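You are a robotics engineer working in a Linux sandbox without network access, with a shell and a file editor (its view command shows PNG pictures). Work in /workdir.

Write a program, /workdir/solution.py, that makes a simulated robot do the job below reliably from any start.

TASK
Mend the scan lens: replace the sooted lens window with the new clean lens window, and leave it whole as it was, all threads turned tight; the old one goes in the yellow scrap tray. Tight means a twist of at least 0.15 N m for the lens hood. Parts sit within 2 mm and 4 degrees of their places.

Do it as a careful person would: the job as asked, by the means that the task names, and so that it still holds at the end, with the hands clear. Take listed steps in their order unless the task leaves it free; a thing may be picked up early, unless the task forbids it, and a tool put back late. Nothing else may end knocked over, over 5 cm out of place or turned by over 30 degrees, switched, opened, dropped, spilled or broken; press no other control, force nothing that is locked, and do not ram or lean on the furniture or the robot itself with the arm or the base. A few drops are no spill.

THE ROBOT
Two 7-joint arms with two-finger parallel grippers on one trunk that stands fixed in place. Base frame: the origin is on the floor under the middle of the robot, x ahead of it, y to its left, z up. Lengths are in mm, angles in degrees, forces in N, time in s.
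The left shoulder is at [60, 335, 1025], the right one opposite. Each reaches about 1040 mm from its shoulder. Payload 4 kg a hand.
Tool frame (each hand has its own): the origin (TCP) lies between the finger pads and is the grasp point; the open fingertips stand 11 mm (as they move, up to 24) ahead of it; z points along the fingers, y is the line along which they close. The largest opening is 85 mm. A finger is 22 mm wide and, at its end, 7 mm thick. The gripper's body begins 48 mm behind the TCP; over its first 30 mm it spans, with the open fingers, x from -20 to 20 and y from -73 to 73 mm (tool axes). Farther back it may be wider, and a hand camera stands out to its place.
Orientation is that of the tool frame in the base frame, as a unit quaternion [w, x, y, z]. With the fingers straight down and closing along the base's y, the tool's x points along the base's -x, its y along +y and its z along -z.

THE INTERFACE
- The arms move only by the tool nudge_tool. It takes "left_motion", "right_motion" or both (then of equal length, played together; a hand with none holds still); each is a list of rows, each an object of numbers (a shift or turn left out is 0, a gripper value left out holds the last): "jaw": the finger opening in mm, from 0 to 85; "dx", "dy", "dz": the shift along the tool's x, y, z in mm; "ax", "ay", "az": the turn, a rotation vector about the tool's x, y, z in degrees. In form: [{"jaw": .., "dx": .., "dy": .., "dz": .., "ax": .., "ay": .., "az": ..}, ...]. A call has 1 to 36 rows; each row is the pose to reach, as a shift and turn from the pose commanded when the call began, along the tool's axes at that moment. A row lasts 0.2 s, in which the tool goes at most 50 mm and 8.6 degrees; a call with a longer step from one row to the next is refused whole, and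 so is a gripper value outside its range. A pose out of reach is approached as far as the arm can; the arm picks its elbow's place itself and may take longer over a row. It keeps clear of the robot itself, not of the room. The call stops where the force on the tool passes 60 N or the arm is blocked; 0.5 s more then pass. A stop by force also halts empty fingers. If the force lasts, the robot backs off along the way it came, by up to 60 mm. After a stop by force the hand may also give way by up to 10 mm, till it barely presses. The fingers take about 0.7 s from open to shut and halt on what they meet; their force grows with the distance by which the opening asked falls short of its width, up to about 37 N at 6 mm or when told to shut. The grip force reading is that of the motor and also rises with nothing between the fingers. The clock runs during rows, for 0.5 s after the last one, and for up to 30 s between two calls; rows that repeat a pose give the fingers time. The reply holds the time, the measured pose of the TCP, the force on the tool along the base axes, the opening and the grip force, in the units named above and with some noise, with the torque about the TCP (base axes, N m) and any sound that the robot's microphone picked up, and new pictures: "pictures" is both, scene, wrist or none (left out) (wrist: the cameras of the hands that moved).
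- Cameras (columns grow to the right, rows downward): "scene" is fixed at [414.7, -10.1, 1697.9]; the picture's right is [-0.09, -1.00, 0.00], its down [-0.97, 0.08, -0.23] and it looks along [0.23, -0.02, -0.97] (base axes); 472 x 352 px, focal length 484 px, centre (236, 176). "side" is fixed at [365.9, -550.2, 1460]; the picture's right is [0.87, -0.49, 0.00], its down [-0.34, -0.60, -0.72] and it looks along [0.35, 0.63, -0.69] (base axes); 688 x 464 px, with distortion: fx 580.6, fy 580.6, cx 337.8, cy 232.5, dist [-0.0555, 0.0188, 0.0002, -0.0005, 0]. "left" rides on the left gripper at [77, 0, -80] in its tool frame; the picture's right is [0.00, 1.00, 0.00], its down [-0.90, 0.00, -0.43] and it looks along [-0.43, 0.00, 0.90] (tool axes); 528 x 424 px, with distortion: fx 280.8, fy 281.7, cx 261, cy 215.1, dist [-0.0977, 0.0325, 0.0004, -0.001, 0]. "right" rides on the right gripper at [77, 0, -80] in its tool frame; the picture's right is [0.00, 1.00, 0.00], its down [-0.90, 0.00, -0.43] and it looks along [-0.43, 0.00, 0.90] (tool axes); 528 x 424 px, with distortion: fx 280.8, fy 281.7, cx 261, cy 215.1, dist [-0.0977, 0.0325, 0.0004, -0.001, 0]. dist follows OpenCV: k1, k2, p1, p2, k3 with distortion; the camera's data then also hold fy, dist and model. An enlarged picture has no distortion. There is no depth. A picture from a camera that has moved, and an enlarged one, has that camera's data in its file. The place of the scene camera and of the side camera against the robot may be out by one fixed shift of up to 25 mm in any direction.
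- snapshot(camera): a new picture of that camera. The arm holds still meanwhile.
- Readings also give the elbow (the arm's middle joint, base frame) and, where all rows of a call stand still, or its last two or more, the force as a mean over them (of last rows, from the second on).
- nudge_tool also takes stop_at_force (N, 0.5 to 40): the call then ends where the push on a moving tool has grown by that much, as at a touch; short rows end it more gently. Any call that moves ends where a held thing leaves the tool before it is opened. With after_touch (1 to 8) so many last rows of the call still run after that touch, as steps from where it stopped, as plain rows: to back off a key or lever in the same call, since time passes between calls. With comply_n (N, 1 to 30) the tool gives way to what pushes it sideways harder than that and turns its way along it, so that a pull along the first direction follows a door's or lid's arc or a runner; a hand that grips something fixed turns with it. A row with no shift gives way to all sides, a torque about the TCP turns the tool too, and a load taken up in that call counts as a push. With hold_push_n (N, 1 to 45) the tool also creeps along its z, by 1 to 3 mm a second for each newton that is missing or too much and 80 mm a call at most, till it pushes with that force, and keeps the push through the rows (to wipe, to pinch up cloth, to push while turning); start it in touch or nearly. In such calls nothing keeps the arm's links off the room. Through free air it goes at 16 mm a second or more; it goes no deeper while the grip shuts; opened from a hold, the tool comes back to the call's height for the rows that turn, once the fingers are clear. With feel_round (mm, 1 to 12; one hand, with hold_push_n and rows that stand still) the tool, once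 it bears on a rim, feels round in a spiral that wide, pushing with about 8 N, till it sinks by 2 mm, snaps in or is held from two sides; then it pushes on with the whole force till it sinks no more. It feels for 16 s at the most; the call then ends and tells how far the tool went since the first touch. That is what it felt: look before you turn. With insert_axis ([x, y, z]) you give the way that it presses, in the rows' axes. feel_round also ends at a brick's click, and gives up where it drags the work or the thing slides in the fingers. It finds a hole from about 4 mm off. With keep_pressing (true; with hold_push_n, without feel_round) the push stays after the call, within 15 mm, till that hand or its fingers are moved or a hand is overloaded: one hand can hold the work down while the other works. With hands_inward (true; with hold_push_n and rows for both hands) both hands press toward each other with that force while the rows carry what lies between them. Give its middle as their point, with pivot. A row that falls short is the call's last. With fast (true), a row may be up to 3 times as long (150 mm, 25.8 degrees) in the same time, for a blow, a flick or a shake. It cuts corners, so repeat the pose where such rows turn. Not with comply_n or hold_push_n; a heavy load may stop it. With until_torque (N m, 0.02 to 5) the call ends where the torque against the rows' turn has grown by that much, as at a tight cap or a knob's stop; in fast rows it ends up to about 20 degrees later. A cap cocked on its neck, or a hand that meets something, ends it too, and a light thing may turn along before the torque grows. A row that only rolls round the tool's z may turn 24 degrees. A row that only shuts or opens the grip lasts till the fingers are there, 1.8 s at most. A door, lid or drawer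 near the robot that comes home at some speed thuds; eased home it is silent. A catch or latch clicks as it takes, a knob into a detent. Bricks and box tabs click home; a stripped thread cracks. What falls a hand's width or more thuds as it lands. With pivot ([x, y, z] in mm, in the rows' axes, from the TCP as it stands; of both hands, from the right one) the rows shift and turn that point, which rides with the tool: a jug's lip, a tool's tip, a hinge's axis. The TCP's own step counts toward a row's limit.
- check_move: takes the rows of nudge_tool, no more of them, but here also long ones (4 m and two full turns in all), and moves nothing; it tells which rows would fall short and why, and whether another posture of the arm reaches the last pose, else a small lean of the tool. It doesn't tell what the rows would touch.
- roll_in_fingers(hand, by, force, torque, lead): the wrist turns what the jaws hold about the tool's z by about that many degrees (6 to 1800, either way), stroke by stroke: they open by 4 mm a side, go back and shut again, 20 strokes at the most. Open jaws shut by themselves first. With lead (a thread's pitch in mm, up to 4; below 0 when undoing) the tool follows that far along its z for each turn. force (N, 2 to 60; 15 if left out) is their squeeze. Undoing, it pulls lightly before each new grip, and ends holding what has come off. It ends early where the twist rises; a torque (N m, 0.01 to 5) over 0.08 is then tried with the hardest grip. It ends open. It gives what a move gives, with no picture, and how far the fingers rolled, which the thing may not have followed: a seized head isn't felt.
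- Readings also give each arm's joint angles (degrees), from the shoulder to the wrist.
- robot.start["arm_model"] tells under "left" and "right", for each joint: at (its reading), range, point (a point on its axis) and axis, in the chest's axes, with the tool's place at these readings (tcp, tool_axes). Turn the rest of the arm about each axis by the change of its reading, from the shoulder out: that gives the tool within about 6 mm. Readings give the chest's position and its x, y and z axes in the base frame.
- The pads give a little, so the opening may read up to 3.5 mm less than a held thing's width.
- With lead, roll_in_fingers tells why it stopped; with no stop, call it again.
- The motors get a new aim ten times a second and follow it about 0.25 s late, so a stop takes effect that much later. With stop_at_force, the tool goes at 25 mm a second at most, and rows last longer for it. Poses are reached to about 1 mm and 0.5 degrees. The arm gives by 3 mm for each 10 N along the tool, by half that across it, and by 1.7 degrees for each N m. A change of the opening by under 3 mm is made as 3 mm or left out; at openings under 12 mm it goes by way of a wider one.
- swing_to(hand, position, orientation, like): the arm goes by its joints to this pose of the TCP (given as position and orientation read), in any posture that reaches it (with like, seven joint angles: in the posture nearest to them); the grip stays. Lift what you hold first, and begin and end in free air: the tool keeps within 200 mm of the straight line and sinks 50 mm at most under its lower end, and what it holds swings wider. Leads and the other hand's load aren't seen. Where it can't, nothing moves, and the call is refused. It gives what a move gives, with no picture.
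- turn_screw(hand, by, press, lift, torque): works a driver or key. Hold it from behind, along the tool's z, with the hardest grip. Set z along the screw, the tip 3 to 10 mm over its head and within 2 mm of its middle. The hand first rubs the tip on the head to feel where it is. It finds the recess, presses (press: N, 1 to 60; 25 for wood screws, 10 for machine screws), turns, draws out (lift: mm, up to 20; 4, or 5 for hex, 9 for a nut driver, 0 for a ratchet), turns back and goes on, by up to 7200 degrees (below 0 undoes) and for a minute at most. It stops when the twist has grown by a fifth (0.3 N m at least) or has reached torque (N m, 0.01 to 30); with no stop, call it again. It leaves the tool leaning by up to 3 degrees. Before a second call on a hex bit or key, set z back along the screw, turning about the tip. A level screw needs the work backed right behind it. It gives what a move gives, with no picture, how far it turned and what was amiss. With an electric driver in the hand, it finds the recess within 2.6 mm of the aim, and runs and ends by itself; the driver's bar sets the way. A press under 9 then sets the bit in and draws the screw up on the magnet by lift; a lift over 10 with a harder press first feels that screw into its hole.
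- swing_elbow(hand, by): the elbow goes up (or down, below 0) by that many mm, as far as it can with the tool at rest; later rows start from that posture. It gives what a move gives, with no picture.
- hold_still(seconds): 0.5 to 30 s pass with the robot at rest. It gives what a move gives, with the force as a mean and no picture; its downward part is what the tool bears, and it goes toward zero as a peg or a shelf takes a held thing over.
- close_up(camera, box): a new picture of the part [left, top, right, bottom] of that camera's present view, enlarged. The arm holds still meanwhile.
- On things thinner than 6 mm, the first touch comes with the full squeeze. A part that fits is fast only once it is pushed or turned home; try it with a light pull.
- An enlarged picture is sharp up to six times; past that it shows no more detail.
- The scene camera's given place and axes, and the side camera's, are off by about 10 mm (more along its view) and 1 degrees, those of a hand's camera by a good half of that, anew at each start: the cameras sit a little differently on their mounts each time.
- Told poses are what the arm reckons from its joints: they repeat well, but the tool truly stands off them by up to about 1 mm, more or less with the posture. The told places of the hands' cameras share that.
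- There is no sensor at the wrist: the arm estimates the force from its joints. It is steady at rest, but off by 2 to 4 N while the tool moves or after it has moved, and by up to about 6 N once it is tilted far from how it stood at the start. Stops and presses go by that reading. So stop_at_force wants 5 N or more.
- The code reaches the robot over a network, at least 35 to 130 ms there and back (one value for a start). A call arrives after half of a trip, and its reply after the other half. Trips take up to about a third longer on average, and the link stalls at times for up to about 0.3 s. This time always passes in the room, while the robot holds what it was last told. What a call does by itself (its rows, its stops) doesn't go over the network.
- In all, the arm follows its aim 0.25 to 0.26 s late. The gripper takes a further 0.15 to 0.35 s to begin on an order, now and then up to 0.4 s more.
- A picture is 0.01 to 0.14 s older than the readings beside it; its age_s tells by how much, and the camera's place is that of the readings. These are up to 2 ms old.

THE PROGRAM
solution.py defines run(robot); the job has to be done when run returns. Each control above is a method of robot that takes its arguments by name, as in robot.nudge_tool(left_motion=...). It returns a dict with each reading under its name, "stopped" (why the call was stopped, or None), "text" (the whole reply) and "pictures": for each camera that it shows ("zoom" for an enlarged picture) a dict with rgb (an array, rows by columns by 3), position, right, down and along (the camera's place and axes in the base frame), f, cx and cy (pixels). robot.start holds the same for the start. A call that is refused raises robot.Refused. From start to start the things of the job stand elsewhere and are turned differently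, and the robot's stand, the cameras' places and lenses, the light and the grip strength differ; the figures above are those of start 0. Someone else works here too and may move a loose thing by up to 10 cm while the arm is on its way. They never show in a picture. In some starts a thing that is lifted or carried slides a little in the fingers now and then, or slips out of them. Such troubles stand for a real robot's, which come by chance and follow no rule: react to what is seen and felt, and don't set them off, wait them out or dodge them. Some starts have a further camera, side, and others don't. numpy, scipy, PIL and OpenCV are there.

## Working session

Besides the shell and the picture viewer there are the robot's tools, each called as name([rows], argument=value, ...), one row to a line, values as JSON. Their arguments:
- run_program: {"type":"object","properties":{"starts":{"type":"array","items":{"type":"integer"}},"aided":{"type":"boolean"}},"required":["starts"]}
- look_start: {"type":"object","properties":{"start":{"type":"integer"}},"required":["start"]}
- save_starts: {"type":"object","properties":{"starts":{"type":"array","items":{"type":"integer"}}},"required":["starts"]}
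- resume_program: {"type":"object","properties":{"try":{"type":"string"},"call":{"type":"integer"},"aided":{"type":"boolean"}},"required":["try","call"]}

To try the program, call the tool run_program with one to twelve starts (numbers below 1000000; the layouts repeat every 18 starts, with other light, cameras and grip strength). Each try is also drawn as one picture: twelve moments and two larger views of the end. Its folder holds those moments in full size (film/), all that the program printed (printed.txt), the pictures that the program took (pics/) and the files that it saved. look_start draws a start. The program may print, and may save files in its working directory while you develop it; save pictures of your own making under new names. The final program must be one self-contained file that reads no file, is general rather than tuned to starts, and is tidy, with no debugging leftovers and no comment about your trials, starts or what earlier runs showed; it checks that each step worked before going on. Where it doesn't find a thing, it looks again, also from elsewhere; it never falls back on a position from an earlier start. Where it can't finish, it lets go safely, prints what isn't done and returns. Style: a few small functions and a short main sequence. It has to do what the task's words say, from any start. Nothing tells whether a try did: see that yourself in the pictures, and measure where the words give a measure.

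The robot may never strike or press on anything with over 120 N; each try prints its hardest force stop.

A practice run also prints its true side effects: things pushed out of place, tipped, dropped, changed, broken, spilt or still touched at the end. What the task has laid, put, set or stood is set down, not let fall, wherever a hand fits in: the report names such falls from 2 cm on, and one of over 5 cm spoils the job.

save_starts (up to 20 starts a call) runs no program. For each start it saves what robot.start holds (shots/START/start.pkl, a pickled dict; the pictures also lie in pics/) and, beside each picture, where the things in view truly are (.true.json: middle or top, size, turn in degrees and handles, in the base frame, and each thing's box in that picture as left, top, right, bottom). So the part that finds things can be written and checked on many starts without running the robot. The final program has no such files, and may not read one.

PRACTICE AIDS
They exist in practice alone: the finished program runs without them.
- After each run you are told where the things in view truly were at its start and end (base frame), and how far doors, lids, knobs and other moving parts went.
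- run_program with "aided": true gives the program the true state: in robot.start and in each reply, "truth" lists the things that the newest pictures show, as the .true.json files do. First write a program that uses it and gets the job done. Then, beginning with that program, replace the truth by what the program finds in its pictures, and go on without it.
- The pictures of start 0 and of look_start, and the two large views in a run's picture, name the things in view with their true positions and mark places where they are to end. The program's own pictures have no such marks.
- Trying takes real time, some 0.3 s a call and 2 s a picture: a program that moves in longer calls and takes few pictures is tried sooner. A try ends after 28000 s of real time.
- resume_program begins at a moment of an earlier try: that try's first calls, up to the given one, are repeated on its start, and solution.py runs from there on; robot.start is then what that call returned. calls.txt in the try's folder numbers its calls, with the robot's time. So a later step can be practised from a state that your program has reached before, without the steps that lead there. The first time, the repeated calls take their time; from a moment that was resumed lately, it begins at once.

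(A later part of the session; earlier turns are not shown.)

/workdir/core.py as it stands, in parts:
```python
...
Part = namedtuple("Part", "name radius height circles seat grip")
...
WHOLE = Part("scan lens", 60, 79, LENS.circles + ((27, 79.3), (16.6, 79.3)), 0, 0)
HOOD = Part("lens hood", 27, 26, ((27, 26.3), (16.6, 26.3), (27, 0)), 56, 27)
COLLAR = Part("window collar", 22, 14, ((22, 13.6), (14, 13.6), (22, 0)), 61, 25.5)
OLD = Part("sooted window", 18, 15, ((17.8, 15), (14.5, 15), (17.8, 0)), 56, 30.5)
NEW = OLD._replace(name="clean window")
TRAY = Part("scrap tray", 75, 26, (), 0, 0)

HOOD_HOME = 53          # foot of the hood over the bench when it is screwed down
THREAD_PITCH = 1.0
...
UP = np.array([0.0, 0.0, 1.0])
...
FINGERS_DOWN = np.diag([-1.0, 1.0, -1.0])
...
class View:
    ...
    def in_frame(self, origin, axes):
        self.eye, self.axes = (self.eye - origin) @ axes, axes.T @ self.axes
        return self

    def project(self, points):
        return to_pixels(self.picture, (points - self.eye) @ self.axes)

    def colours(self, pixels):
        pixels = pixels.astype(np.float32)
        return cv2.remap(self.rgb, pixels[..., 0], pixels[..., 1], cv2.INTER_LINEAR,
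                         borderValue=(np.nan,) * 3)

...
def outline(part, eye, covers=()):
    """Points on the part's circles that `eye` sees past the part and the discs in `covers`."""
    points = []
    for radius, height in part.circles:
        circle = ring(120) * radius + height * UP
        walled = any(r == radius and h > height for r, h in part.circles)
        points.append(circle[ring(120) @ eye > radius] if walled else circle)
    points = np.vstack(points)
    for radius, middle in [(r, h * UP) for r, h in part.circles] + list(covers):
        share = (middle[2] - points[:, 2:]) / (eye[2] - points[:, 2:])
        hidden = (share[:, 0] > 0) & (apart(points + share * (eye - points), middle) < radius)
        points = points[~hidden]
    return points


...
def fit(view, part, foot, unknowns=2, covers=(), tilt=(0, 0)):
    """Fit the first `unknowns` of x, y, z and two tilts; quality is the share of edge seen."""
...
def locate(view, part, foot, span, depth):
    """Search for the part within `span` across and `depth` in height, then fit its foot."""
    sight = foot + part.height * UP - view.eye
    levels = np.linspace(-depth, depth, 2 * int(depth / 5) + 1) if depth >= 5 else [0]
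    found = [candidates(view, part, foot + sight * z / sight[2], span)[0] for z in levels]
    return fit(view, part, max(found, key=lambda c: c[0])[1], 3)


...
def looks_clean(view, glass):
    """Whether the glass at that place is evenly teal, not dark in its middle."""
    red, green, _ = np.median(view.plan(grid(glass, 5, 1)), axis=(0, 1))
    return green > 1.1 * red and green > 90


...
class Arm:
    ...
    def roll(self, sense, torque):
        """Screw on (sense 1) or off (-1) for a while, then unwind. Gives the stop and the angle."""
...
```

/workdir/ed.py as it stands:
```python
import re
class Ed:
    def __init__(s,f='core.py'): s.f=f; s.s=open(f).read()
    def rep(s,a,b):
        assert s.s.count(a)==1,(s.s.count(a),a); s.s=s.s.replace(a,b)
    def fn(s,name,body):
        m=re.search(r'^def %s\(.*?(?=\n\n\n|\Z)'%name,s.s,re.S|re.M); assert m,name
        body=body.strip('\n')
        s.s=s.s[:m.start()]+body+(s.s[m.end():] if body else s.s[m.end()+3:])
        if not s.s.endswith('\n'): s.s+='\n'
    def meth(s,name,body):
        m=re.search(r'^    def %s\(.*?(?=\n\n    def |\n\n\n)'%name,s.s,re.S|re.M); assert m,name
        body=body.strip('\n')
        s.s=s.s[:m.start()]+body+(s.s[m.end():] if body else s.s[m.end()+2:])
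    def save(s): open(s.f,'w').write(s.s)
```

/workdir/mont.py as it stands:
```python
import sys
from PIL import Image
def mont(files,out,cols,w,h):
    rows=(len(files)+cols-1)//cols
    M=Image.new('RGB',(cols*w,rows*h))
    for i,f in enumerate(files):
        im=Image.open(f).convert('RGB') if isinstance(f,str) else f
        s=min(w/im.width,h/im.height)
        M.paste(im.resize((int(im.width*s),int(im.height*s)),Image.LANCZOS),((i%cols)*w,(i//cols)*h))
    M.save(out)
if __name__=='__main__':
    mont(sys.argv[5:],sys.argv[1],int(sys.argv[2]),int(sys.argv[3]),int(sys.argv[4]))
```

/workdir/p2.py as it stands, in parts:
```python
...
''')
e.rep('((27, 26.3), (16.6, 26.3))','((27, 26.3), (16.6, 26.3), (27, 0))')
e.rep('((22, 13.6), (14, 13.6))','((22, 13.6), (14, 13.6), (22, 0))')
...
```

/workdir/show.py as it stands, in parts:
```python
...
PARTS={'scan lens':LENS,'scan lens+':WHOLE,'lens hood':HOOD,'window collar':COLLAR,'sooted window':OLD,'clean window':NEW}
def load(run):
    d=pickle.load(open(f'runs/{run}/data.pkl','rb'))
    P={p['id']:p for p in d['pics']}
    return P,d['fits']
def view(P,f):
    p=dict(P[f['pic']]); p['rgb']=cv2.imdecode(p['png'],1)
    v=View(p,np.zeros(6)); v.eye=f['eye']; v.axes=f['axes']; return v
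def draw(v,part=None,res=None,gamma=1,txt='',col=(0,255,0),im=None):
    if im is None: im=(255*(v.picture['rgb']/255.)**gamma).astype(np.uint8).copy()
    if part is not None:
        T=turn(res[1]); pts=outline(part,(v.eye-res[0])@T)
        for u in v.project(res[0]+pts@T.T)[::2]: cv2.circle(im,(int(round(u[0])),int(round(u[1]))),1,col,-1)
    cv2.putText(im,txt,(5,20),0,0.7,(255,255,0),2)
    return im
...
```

View /tmp/m.png

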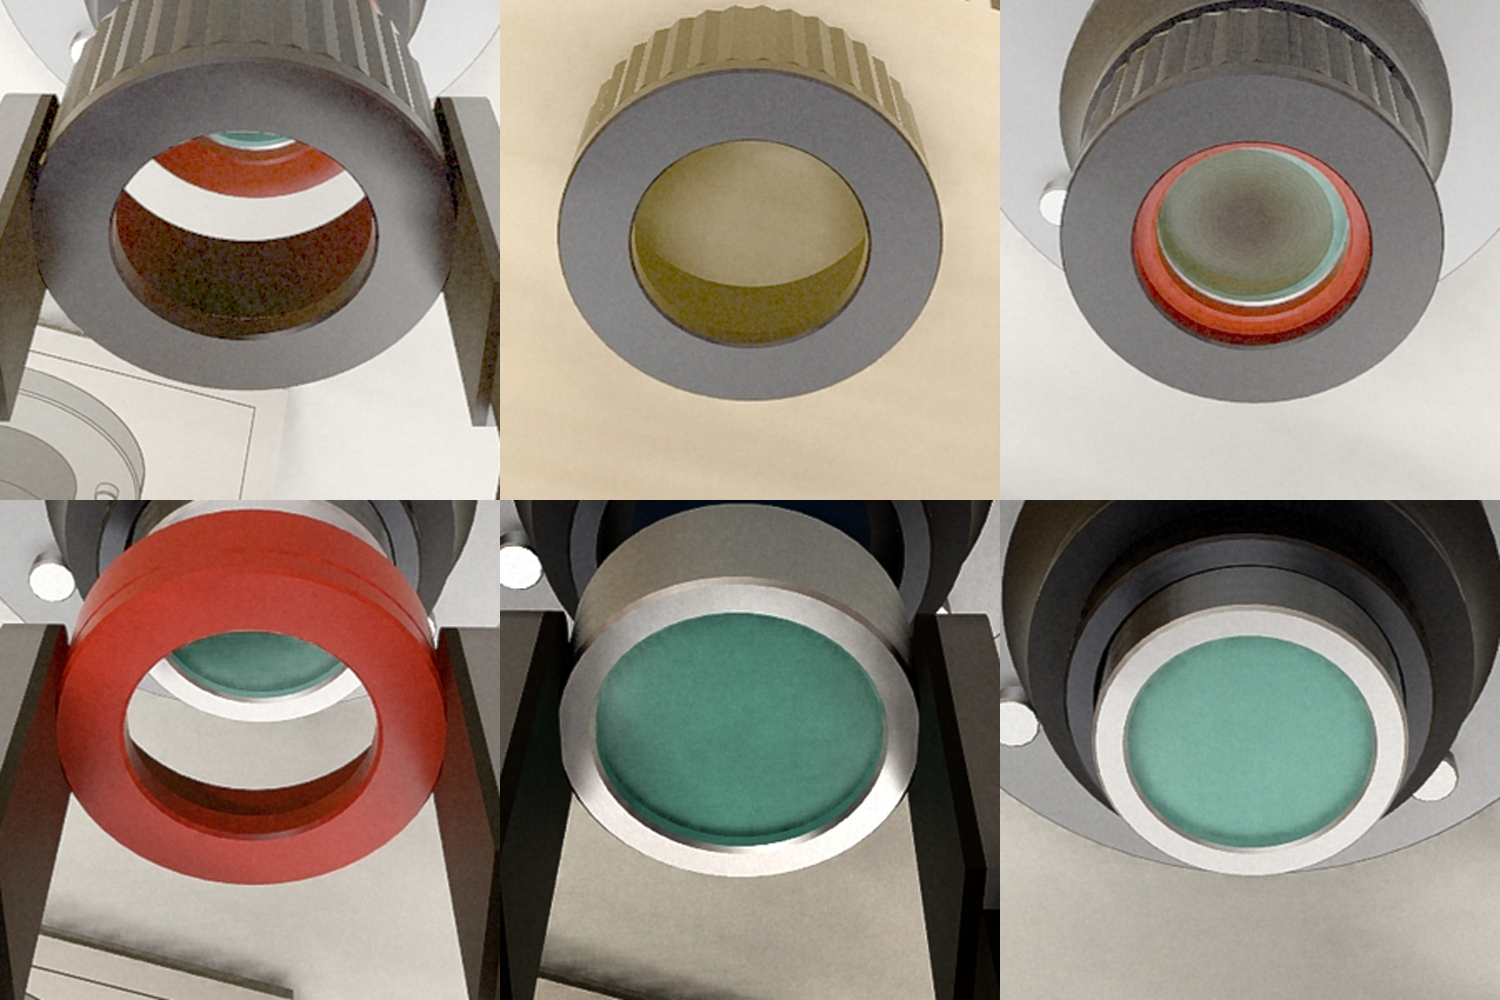

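```bash
cd /workdir && cat > p3.py <<'EOF'
from ed import Ed
e=Ed('core.py')
e.rep('((27, 26.3), (16.6, 26.3), (27, 0))','((27, 26.3), (16.6, 26.3))')
e.rep('((22, 13.6), (14, 13.6), (22, 0))','((22, 13.6), (14.1, 13.6))')
e.rep('((17.8, 15), (14.5, 15), (17.8, 0))','((17.8, 15), (14.6, 15))')
e.rep('r == radius and h > height','abs(r - radius) < 1 and h > height')
e.rep('''TRAY = Part("scrap tray", 75, 26, (), 0, 0)
''','''TRAY = Part("scrap tray", 75, 26, (), 0, 0)
LOWER_EDGE = {HOOD: (26.9, 1.5), COLLAR: (22, 1.0), OLD: (18.1, 0.2), NEW: (18.1, 0.2)}
''')
e.rep('''    levels = np.linspace(-depth, depth, 2 * int(depth / 5) + 1) if depth >= 5 else [0]
''','''    levels = np.linspace(-depth, depth, 2 * int(depth * part.radius / abs(sight[2])) + 3)
''')
e.save()
EOF
python3 p3.py
cat > t3.py <<'EOF'
from show import *
import glob, core
def make(sq, thr, sat, tang):
    def ne(view, points, foot, tilt, width):
        pixels = view.project(foot + points @ tilt.T)
        along = view.project(foot + (points + 0.01 * np.cross(UP, points)) @ tilt.T) - pixels
        along/=np.linalg.norm(along, axis=1, keepdims=True)
        normals = along[:, ::-1] * (1, -1)
        steps = np.arange(-width - 1.5, width + 1.6, 0.5)
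        profile = np.mean([view.colours((pixels+k*along)[:, None] + steps[:, None] * normals[:, None]) for k in tang],0)
        if sq: profile=20*np.sqrt(profile)
        slope = np.nan_to_num(np.linalg.norm(profile[:, 4:] - profile[:, :-4], axis=2))
        steps = steps[2:-2]
        sc=slope**sat
        if sat!=1: sc[:,1:-1]*=(slope[:,1:-1]>=slope[:,2:])&(slope[:,1:-1]>=slope[:,:-2])
        peak = np.clip((sc * np.exp(-0.5 * (steps / width) ** 2)).argmax(1), 1, len(steps) - 2)
        before, top, after = (slope[np.arange(len(peak)), peak + k] for k in (-1, 0, 1))
        shift = steps[peak] + 0.25 * (before - after) / np.minimum(before - 2 * top + after, -1e-6)
        sharp = (top >= before) & (top >= after) & (top > thr)
        return points[sharp], (pixels + shift[:, None] * normals)[sharp], normals[sharp]
    return ne
cases=[]
for r in ['010_start1','010_start0','010_start5','010_start16']:
    P,F=load(r); seen=set()
    for f in F:
        if f['stack'][-1] in('measure','held_part') and f['pic'] not in seen and f['pic']!=163:
            seen.add(f['pic']); v=view(P,f); part=PARTS[f['part']]; p=P[f['pic']]
            if f['stack'][-1]=='held_part':
                R=Rotation.from_quat(np.roll(p['tq'],-1)).as_matrix()
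                v.in_frame(np.array(p['tp']),R@FINGERS_DOWN); cases.append((r,f['pic'],v,part,-part.grip*UP,True))
            else: cases.append((r,f['pic'],v,part,f['args'][0],False))
V={'orig':make(0,8,1,[0]),'sq':make(1,8,1,[0]),'sq5t':make(1,5,1,[-2,0,2]),'sq5t.5':make(1,5,.5,[-2,0,2])}
for r,i,v,part,foot,held in cases:
    print(r,i,part.name,held)
    for n,ne in V.items():
        core.nearest_edges=ne
        a=locate(v,part,foot,8,8)
        b=fit(v,part._replace(circles=part.circles+(LOWER_EDGE[part],)) if held else part,a.foot,5)
        if held or n in('orig','sq5t'): print('    ',n,a.foot,round(a.quality,2),b.foot,b.tilt[:2],round(b.quality,2))
EOF
python3 t3.py
```

```text
010_start1 60 lens hood False
     orig [660.2  -29.72 792.46] 0.65 [659.98 -29.6  792.65] [0.17 0.37] 0.67
     sq5t [660.32 -29.74 792.21] 0.65 [660.04 -29.57 792.49] [0.31 0.38] 0.6
010_start1 70 lens hood True
     orig [  0.1   -0.55 -28.54] 0.63 [  0.23  -0.58 -28.65] [-0.05 -0.12] 0.65
     sq [  0.19  -0.54 -28.71] 0.65 [  0.39  -0.58 -28.85] [-0.1  -0.19] 0.65
     sq5t [  0.19  -0.53 -28.71] 0.65 [  0.37  -0.57 -28.84] [-0.07 -0.15] 0.68
     sq5t.5 [  0.22  -0.55 -28.76] 0.92 [  0.43  -0.58 -28.91] [-0.08 -0.19] 0.93
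010_start1 78 window collar False
     orig [660.76 -30.   800.42] 0.8 [660.72 -29.93 800.49] [ 0.26 -0.05] 0.81
     sq5t [660.9  -30.03 800.11] 0.78 [660.85 -30.02 800.17] [-0.03  0.11] 0.78
010_start1 85 window collar True
     orig [  0.11  -0.7  -24.51] 0.61 [  0.11  -0.67 -24.52] [ 0.09 -0.02] 0.66
     sq [  0.03  -0.7  -24.43] 0.6 [  0.28  -0.68 -24.67] [ 0.07 -0.24] 0.69
     sq5t [  0.02  -0.7  -24.42] 0.61 [  0.28  -0.69 -24.65] [ 0.06 -0.27] 0.66
     sq5t.5 [  0.1   -0.7  -24.55] 0.83 [  0.32  -0.69 -24.73] [ 0.05 -0.25] 0.85
010_start1 94 sooted window False
     orig [660.75 -27.81 795.39] 0.66 [660.78 -27.83 795.38] [-0.11 -0.08] 0.62
     sq5t [660.86 -27.78 795.21] 0.59 [661.15 -27.69 794.88] [ 0.09 -0.46] 0.6
010_start1 101 sooted window True
     orig [  0.8    0.98 -29.98] 0.7 [  0.46   0.95 -29.68] [-0.28  0.3 ] 0.69
     sq [  0.84   1.06 -29.99] 0.58 [  0.61   0.92 -29.82] [-0.41  0.27] 0.64
     sq5t [  0.86   1.06 -30.02] 0.54 [  0.66   0.92 -29.91] [-0.43  0.32] 0.63
     sq5t.5 [  0.76   1.03 -29.88] 0.87 [  0.61   0.9  -29.75] [-0.49  0.17] 0.89
010_start1 107 sooted window False
     orig [827.45 131.17 742.94] 0.78 [827.55 131.21 742.87] [ 0.07 -0.11] 0.8
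     sq5t [827.21 131.07 743.25] 0.64 [827.43 131.12 743.11] [-0.03 -0.26] 0.63
010_start1 113 clean window False
     orig [ 469.75 -144.01  744.8 ] 0.82 [ 469.76 -143.98  744.8 ] [ 0.12 -0.03] 0.82
     sq5t [ 469.75 -144.01  744.79] 0.88 [ 469.75 -143.98  744.8 ] [ 0.11 -0.03] 0.9
010_start1 120 clean window True
     orig [  1.45  -0.61 -30.3 ] 0.73 [  1.17  -0.5  -30.04] [0.45 0.2 ] 0.72
     sq [  1.42  -0.61 -30.26] 0.74 [  1.03  -0.5  -29.91] [0.44 0.35] 0.74
     sq5t [  1.45  -0.61 -30.3 ] 0.74 [  1.04  -0.51 -29.92] [0.45 0.35] 0.76
     sq5t.5 [  1.46  -0.61 -30.31] 0.9 [  1.04  -0.51 -29.92] [0.42 0.38] 0.89
010_start1 128 clean window True
     orig [  2.8   -0.85 -31.92] 0.64 [  0.82  -0.83 -30.07] [0.31 2.12] 0.76
     sq [  2.81  -0.83 -31.96] 0.61 [  0.7   -0.84 -29.96] [0.29 2.24] 0.78
     sq5t [  2.88  -0.82 -32.01] 0.58 [  0.7   -0.84 -29.97] [0.29 2.25] 0.76
     sq5t.5 [  2.93  -0.83 -32.09] 0.83 [  0.7   -0.85 -29.97] [0.25 2.26] 0.89
010_start1 138 clean window False
     orig [660.98 -29.73 795.04] 0.78 [660.82 -29.62 795.24] [0.23 0.24] 0.76
     sq5t [660.99 -29.73 795.02] 0.82 [660.85 -29.64 795.19] [0.21 0.2 ] 0.81
010_start1 142 window collar False
     orig [558.29   6.16 738.75] 0.84 [558.34   6.19 738.71] [ 0.18 -0.13] 0.89
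     sq5t [558.42   6.13 738.45] 0.87 [558.49   6.14 738.36] [ 0.11 -0.14] 0.9
010_start1 149 window collar True
     orig [  0.2   -1.06 -26.19] 0.7 [  0.29  -1.06 -26.28] [ 0.06 -0.12] 0.72
     sq [  0.3   -1.07 -26.34] 0.65 [  0.34  -1.06 -26.38] [ 0.04 -0.01] 0.67
     sq5t [  0.27  -1.08 -26.31] 0.66 [  0.3   -1.06 -26.34] [0.04 0.03] 0.71
     sq5t.5 [  0.28  -1.07 -26.32] 0.87 [  0.34  -1.06 -26.38] [ 0.08 -0.03] 0.89
010_start1 159 window collar False
     orig [660.66 -29.59 800.35] 0.83 [660.63 -29.56 800.39] [0.13 0.02] 0.83
     sq5t [660.71 -29.61 800.2 ] 0.82 [660.66 -29.58 800.27] [0.08 0.06] 0.8
010_start1 169 lens hood False
     orig [ 495.23 -141.18  745.9 ] 0.61 [ 495.16 -140.95  746.04] [ 0.53 -0.06] 0.69
     sq5t [ 495.34 -141.23  745.66] 0.68 [ 495.21 -141.    745.87] [0.5  0.04] 0.71
010_start1 176 lens hood True
     orig [ -0.26  -0.96 -26.15] 0.49 [ -0.04  -0.96 -26.32] [ 0.02 -0.19] 0.53
     sq [ -0.14  -0.97 -26.31] 0.51 [ -0.03  -0.91 -26.4 ] [ 0.13 -0.09] 0.54
     sq5t [ -0.1   -0.95 -26.34] 0.51 [  0.19  -0.91 -26.57] [ 0.14 -0.27] 0.53
     sq5t.5 [ -0.11  -0.94 -26.34] 0.68 [  0.17  -0.89 -26.55] [ 0.15 -0.24] 0.73
010_start1 184 lens hood True
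     orig [  2.63  -0.78 -28.06] 0.3 [ -1.13  -0.86 -26.09] [-0.22  3.76] 0.48
     sq [  2.68  -0.8  -28.21] 0.38 [ -0.84  -0.84 -26.43] [-0.16  3.61] 0.55
     sq5t [  2.7   -0.76 -28.23] 0.35 [ -0.8   -0.82 -26.44] [-0.15  3.57] 0.56
     sq5t.5 [  2.76  -0.72 -28.18] 0.47 [ -0.93  -0.8  -26.32] [-0.14  3.68] 0.73
010_start1 192 lens hood True
     orig [  2.72  -0.47 -28.01] 0.32 [ -0.96  -0.56 -26.15] [-0.19  3.76] 0.52
     sq [  2.66  -0.4  -28.07] 0.32 [ -0.6   -0.55 -26.53] [-0.16  3.55] 0.53
     sq5t [  3.    -0.4  -28.38] 0.31 [ -0.52  -0.54 -26.6 ] [-0.12  3.48] 0.52
     sq5t.5 [  2.93  -0.37 -28.24] 0.45 [ -0.63  -0.52 -26.5 ] [-0.14  3.57] 0.7
010_start1 200 lens hood True
     orig [  4.28  -0.71 -28.99] 0.25 [ -1.44  -0.72 -26.2 ] [-0.24  6.44] 0.51
     sq [  4.47  -0.72 -30.1 ] 0.25 [ -1.06  -0.72 -26.61] [-0.21  6.23] 0.55
     sq5t [  4.09  -0.85 -29.34] 0.26 [ -1.03  -0.68 -26.63] [-0.2   6.21] 0.52
     sq5t.5 [  4.12  -0.71 -29.04] 0.38 [ -1.13  -0.69 -26.54] [-0.22  6.29] 0.71
010_start0 58 lens hood False
     orig [657.96  23.67 793.2 ] 0.62 [657.9   23.66 793.24] [-0.01  0.14] 0.58
     sq5t [658.05  23.7  792.98] 0.62 [658.02  23.71 793.  ] [0.04 0.07] 0.58
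010_start5 62 lens hood False
     orig [614.78 -11.77 792.26] 0.68 [614.39 -11.64 792.53] [0.53 1.41] 0.52
     sq5t [614.85 -11.79 792.06] 0.7 [614.75 -11.74 792.14] [0.15 0.26] 0.67
010_start16 58 lens hood False
     orig [738.06 113.32 793.72] 0.6 [737.97 113.26 793.8 ] [-0.07  0.11] 0.59
     sq5t [738.12 113.38 793.52] 0.62 [738.04 113.3  793.62] [-0.11  0.1 ] 0.62
```

```bash
cd /workdir && cat > p4.py <<'EOF'
from ed import Ed
e=Ed('core.py')
e.fn('nearest_edges','''
def nearest_edges(view, points, foot, tilt, width):
    """The points that have an edge within `width` pixels, those edges' pixels and normals."""
    pixels = view.project(foot + points @ tilt.T)
    along = view.project(foot + (points + 0.01 * np.cross(UP, points)) @ tilt.T) - pixels
    normals = along[:, ::-1] * (1, -1) / np.linalg.norm(along, axis=1, keepdims=True)
    steps = np.arange(-width - 1.5, width + 1.6, 0.5)
    profile = np.sqrt(view.colours(pixels[:, None] + steps[:, None] * normals[:, None]))
    slope = np.nan_to_num(np.linalg.norm(profile[:, 4:] - profile[:, :-4], axis=2))
    steps, before, top, after = steps[3:-3], slope[:, :-2], slope[:, 1:-1], slope[:, 2:]
    strength = np.sqrt(top) * (top > before) * (top >= after) * (top > 0.4)
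    sharp = strength.any(1)
    peak = (strength * np.exp(-0.5 * (steps / width) ** 2)).argmax(1)[sharp]
    before, top, after = before[sharp, peak], top[sharp, peak], after[sharp, peak]
    shift = steps[peak] + 0.25 * (before - after) / (before - 2 * top + after)
    return points[sharp], pixels[sharp] + shift[:, None] * normals[sharp], normals[sharp]
''')
e.save()
EOF
python3 p4.py
cat > t4.py <<'EOF'
from show import *
import glob, collections
Q=collections.defaultdict(list)
for r in sorted(glob.glob('runs/010*/data.pkl')):
    P,F=load(r.split('/')[1]); last={f['pic']:f for f in F}
    for f in last.values():
        st=f['stack'][-1]
        if st=='held_part': continue
        v=view(P,f); res=fit(v,PARTS[f['part']],*f['args'],**f['kw'])
        Q[st,f['part']].append((round(f['res'][2],2),round(res.quality,2),round(np.linalg.norm(res.foot-f['res'][0]),1)))
for k,q in Q.items(): print(k,' '.join('%.2f>%.2f(%.1f)'%x for x in sorted(q)))
EOF
python3 t4.py
```

```text
('find_lens', 'scan lens+') 0.57>0.84(1.2) 0.67>0.85(0.7) 0.67>0.87(0.5) 0.68>0.85(0.9) 0.68>0.91(0.3) 0.70>0.87(0.5) 0.72>0.90(0.4) 0.75>0.91(1.1)
('calibrate', 'scan lens+') 0.60>0.80(0.2) 0.61>0.80(0.1) 0.61>0.82(0.2) 0.61>0.84(0.2) 0.61>0.87(0.2) 0.62>0.80(0.3) 0.62>0.81(0.2) 0.62>0.82(0.3) 0.62>0.84(0.2) 0.62>0.84(0.2) 0.62>0.89(0.3) 0.63>0.79(0.3) 0.63>0.82(0.3) 0.63>0.83(0.1) 0.63>0.83(0.2) 0.63>0.87(0.1) 0.63>0.90(0.2) 0.64>0.80(0.3) 0.64>0.81(0.2) 0.64>0.83(0.2) 0.64>0.83(0.3) 0.64>0.88(0.2) 0.65>0.82(0.1) 0.65>0.84(0.2) 0.65>0.87(0.2) 0.65>0.88(0.2) 0.65>0.92(0.1) 0.66>0.83(0.1) 0.66>0.84(0.2) 0.66>0.84(0.2) 0.66>0.84(0.3) 0.66>0.86(0.3) 0.66>0.86(0.3) 0.66>0.89(0.4) 0.67>0.82(0.2) 0.67>0.84(0.1) 0.67>0.87(0.1) 0.67>0.91(0.1) 0.67>0.91(0.4) 0.68>0.80(0.2) 0.68>0.83(0.3) 0.68>0.86(0.1) 0.68>0.86(0.2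) 0.68>0.87(0.1) 0.68>0.87(0.2) 0.68>0.89(0.3) 0.68>0.94(0.1) 0.69>0.88(0.3) 0.69>0.89(0.0) 0.69>0.89(0.3) 0.69>0.92(0.6) 0.70>0.85(0.2) 0.70>0.85(0.2) 0.70>0.88(0.3) 0.71>0.84(0.2) 0.71>0.86(0.2) 0.71>0.89(0.2) 0.71>0.92(0.4) 0.71>0.93(0.1) 0.71>0.93(0.4) 0.71>0.94(0.3) 0.72>0.84(0.2) 0.72>0.86(0.1) 0.72>0.91(0.3) 0.72>0.91(0.3) 0.72>0.94(0.3) 0.73>0.83(0.2) 0.73>0.89(0.4) 0.73>0.90(0.3) 0.73>0.92(0.3) 0.73>0.92(0.3) 0.73>0.93(0.2) 0.73>0.93(0.3) 0.74>0.87(0.2) 0.74>0.87(0.3) 0.74>0.93(0.1) 0.75>0.91(0.2) 0.75>0.92(0.2) 0.75>0.93(0.2) 0.77>0.93(0.3)
('spot_part', 'clean window') 0.12>0.30(14.4) 0.13>0.21(21.6) 0.14>0.22(8.7) 0.15>0.27(4.2) 0.16>0.20(8.6) 0.17>0.22(17.6) 0.19>0.30(12.4) 0.20>0.28(10.7) 0.21>0.32(3.3) 0.22>0.33(32.4) 0.25>0.33(68.4) 0.25>0.37(2.9) 0.26>0.40(4.4) 0.26>0.40(43.0) 0.27>0.37(10.1) 0.27>0.42(11.1) 0.28>0.42(0.7) 0.28>0.42(36.9) 0.29>0.43(2.5) 0.29>0.48(23.2) 0.30>0.42(12.9) 0.30>0.42(20.4) 0.31>0.44(13.5) 0.31>0.49(4.7) 0.32>0.50(3.8) 0.32>0.52(2.1) 0.34>0.44(1.2) 0.34>0.45(10.1) 0.34>0.50(0.2) 0.35>0.48(0.8) 0.35>0.53(1.6) 0.37>0.45(10.1) 0.37>0.57(3.2) 0.40>0.44(3.1) 0.40>0.50(2.2) 0.40>0.52(1.2) 0.40>0.54(2.9) 0.41>0.55(18.2) 0.45>0.66(0.2) 0.45>0.73(1.2) 0.48>0.54(1.8) 0.50>0.75(1.2) 0.55>0.67(1.2) 0.65>0.75(1.3) 0.70>0.85(1.0) 0.77>0.93(0.9) 0.79>0.96(0.9) 0.80>0.91(1.2) 0.80>0.94(1.0) 0.82>0.94(1.0) 0.85>0.92(1.1)
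('measure', 'lens hood') 0.00>0.00(0.0) 0.46>0.72(0.6) 0.53>0.71(0.1) 0.57>0.77(0.1) 0.57>0.85(0.1) 0.58>0.76(0.0) 0.61>0.77(0.0) 0.62>0.79(0.1) 0.63>0.81(0.1) 0.67>0.77(0.0)
('measure', 'window collar') 0.73>0.91(0.0) 0.79>0.96(0.0) 0.79>0.99(0.0)
('measure', 'sooted window') 0.41>0.49(0.3) 0.44>0.72(0.1)
('measure', 'clean window') 0.76>0.96(0.1) 0.80>1.00(0.1)
('see_lens', 'scan lens') 0.62>0.86(0.0) 0.65>0.83(0.0) 0.66>0.84(0.0) 0.67>0.82(0.0) 0.68>0.91(0.0) 0.69>0.86(0.0) 0.70>0.84(0.0) 0.70>0.87(0.0) 0.73>0.82(0.0)
('spot_part', 'lens hood') 0.80>0.95(0.2)
```

```bash
cd /workdir && cat > t5.py <<'EOF'
from show import *
import glob
ims=[]
for r in sorted(glob.glob('runs/010*/data.pkl')):
    P,F=load(r.split('/')[1]); last={f['pic']:f for f in F}
    for f in last.values():
        if f['stack'][-1]!='spot_part': continue
        v=view(P,f); res=fit(v,PARTS[f['part']],*f['args'],**f['kw'])
        if res.quality>.53: ims.append(Image.fromarray(draw(v,PARTS[f['part']],res,1,f"{r.split('/')[1][9:]} q{res.quality:.2f} z{res.foot[2]:.0f} {looks_clean(v,res.foot+15*UP)}")))
mont(ims,'/tmp/m.png',6,250,200)
EOF
python3 t5.py
```

```text
(no output)
```

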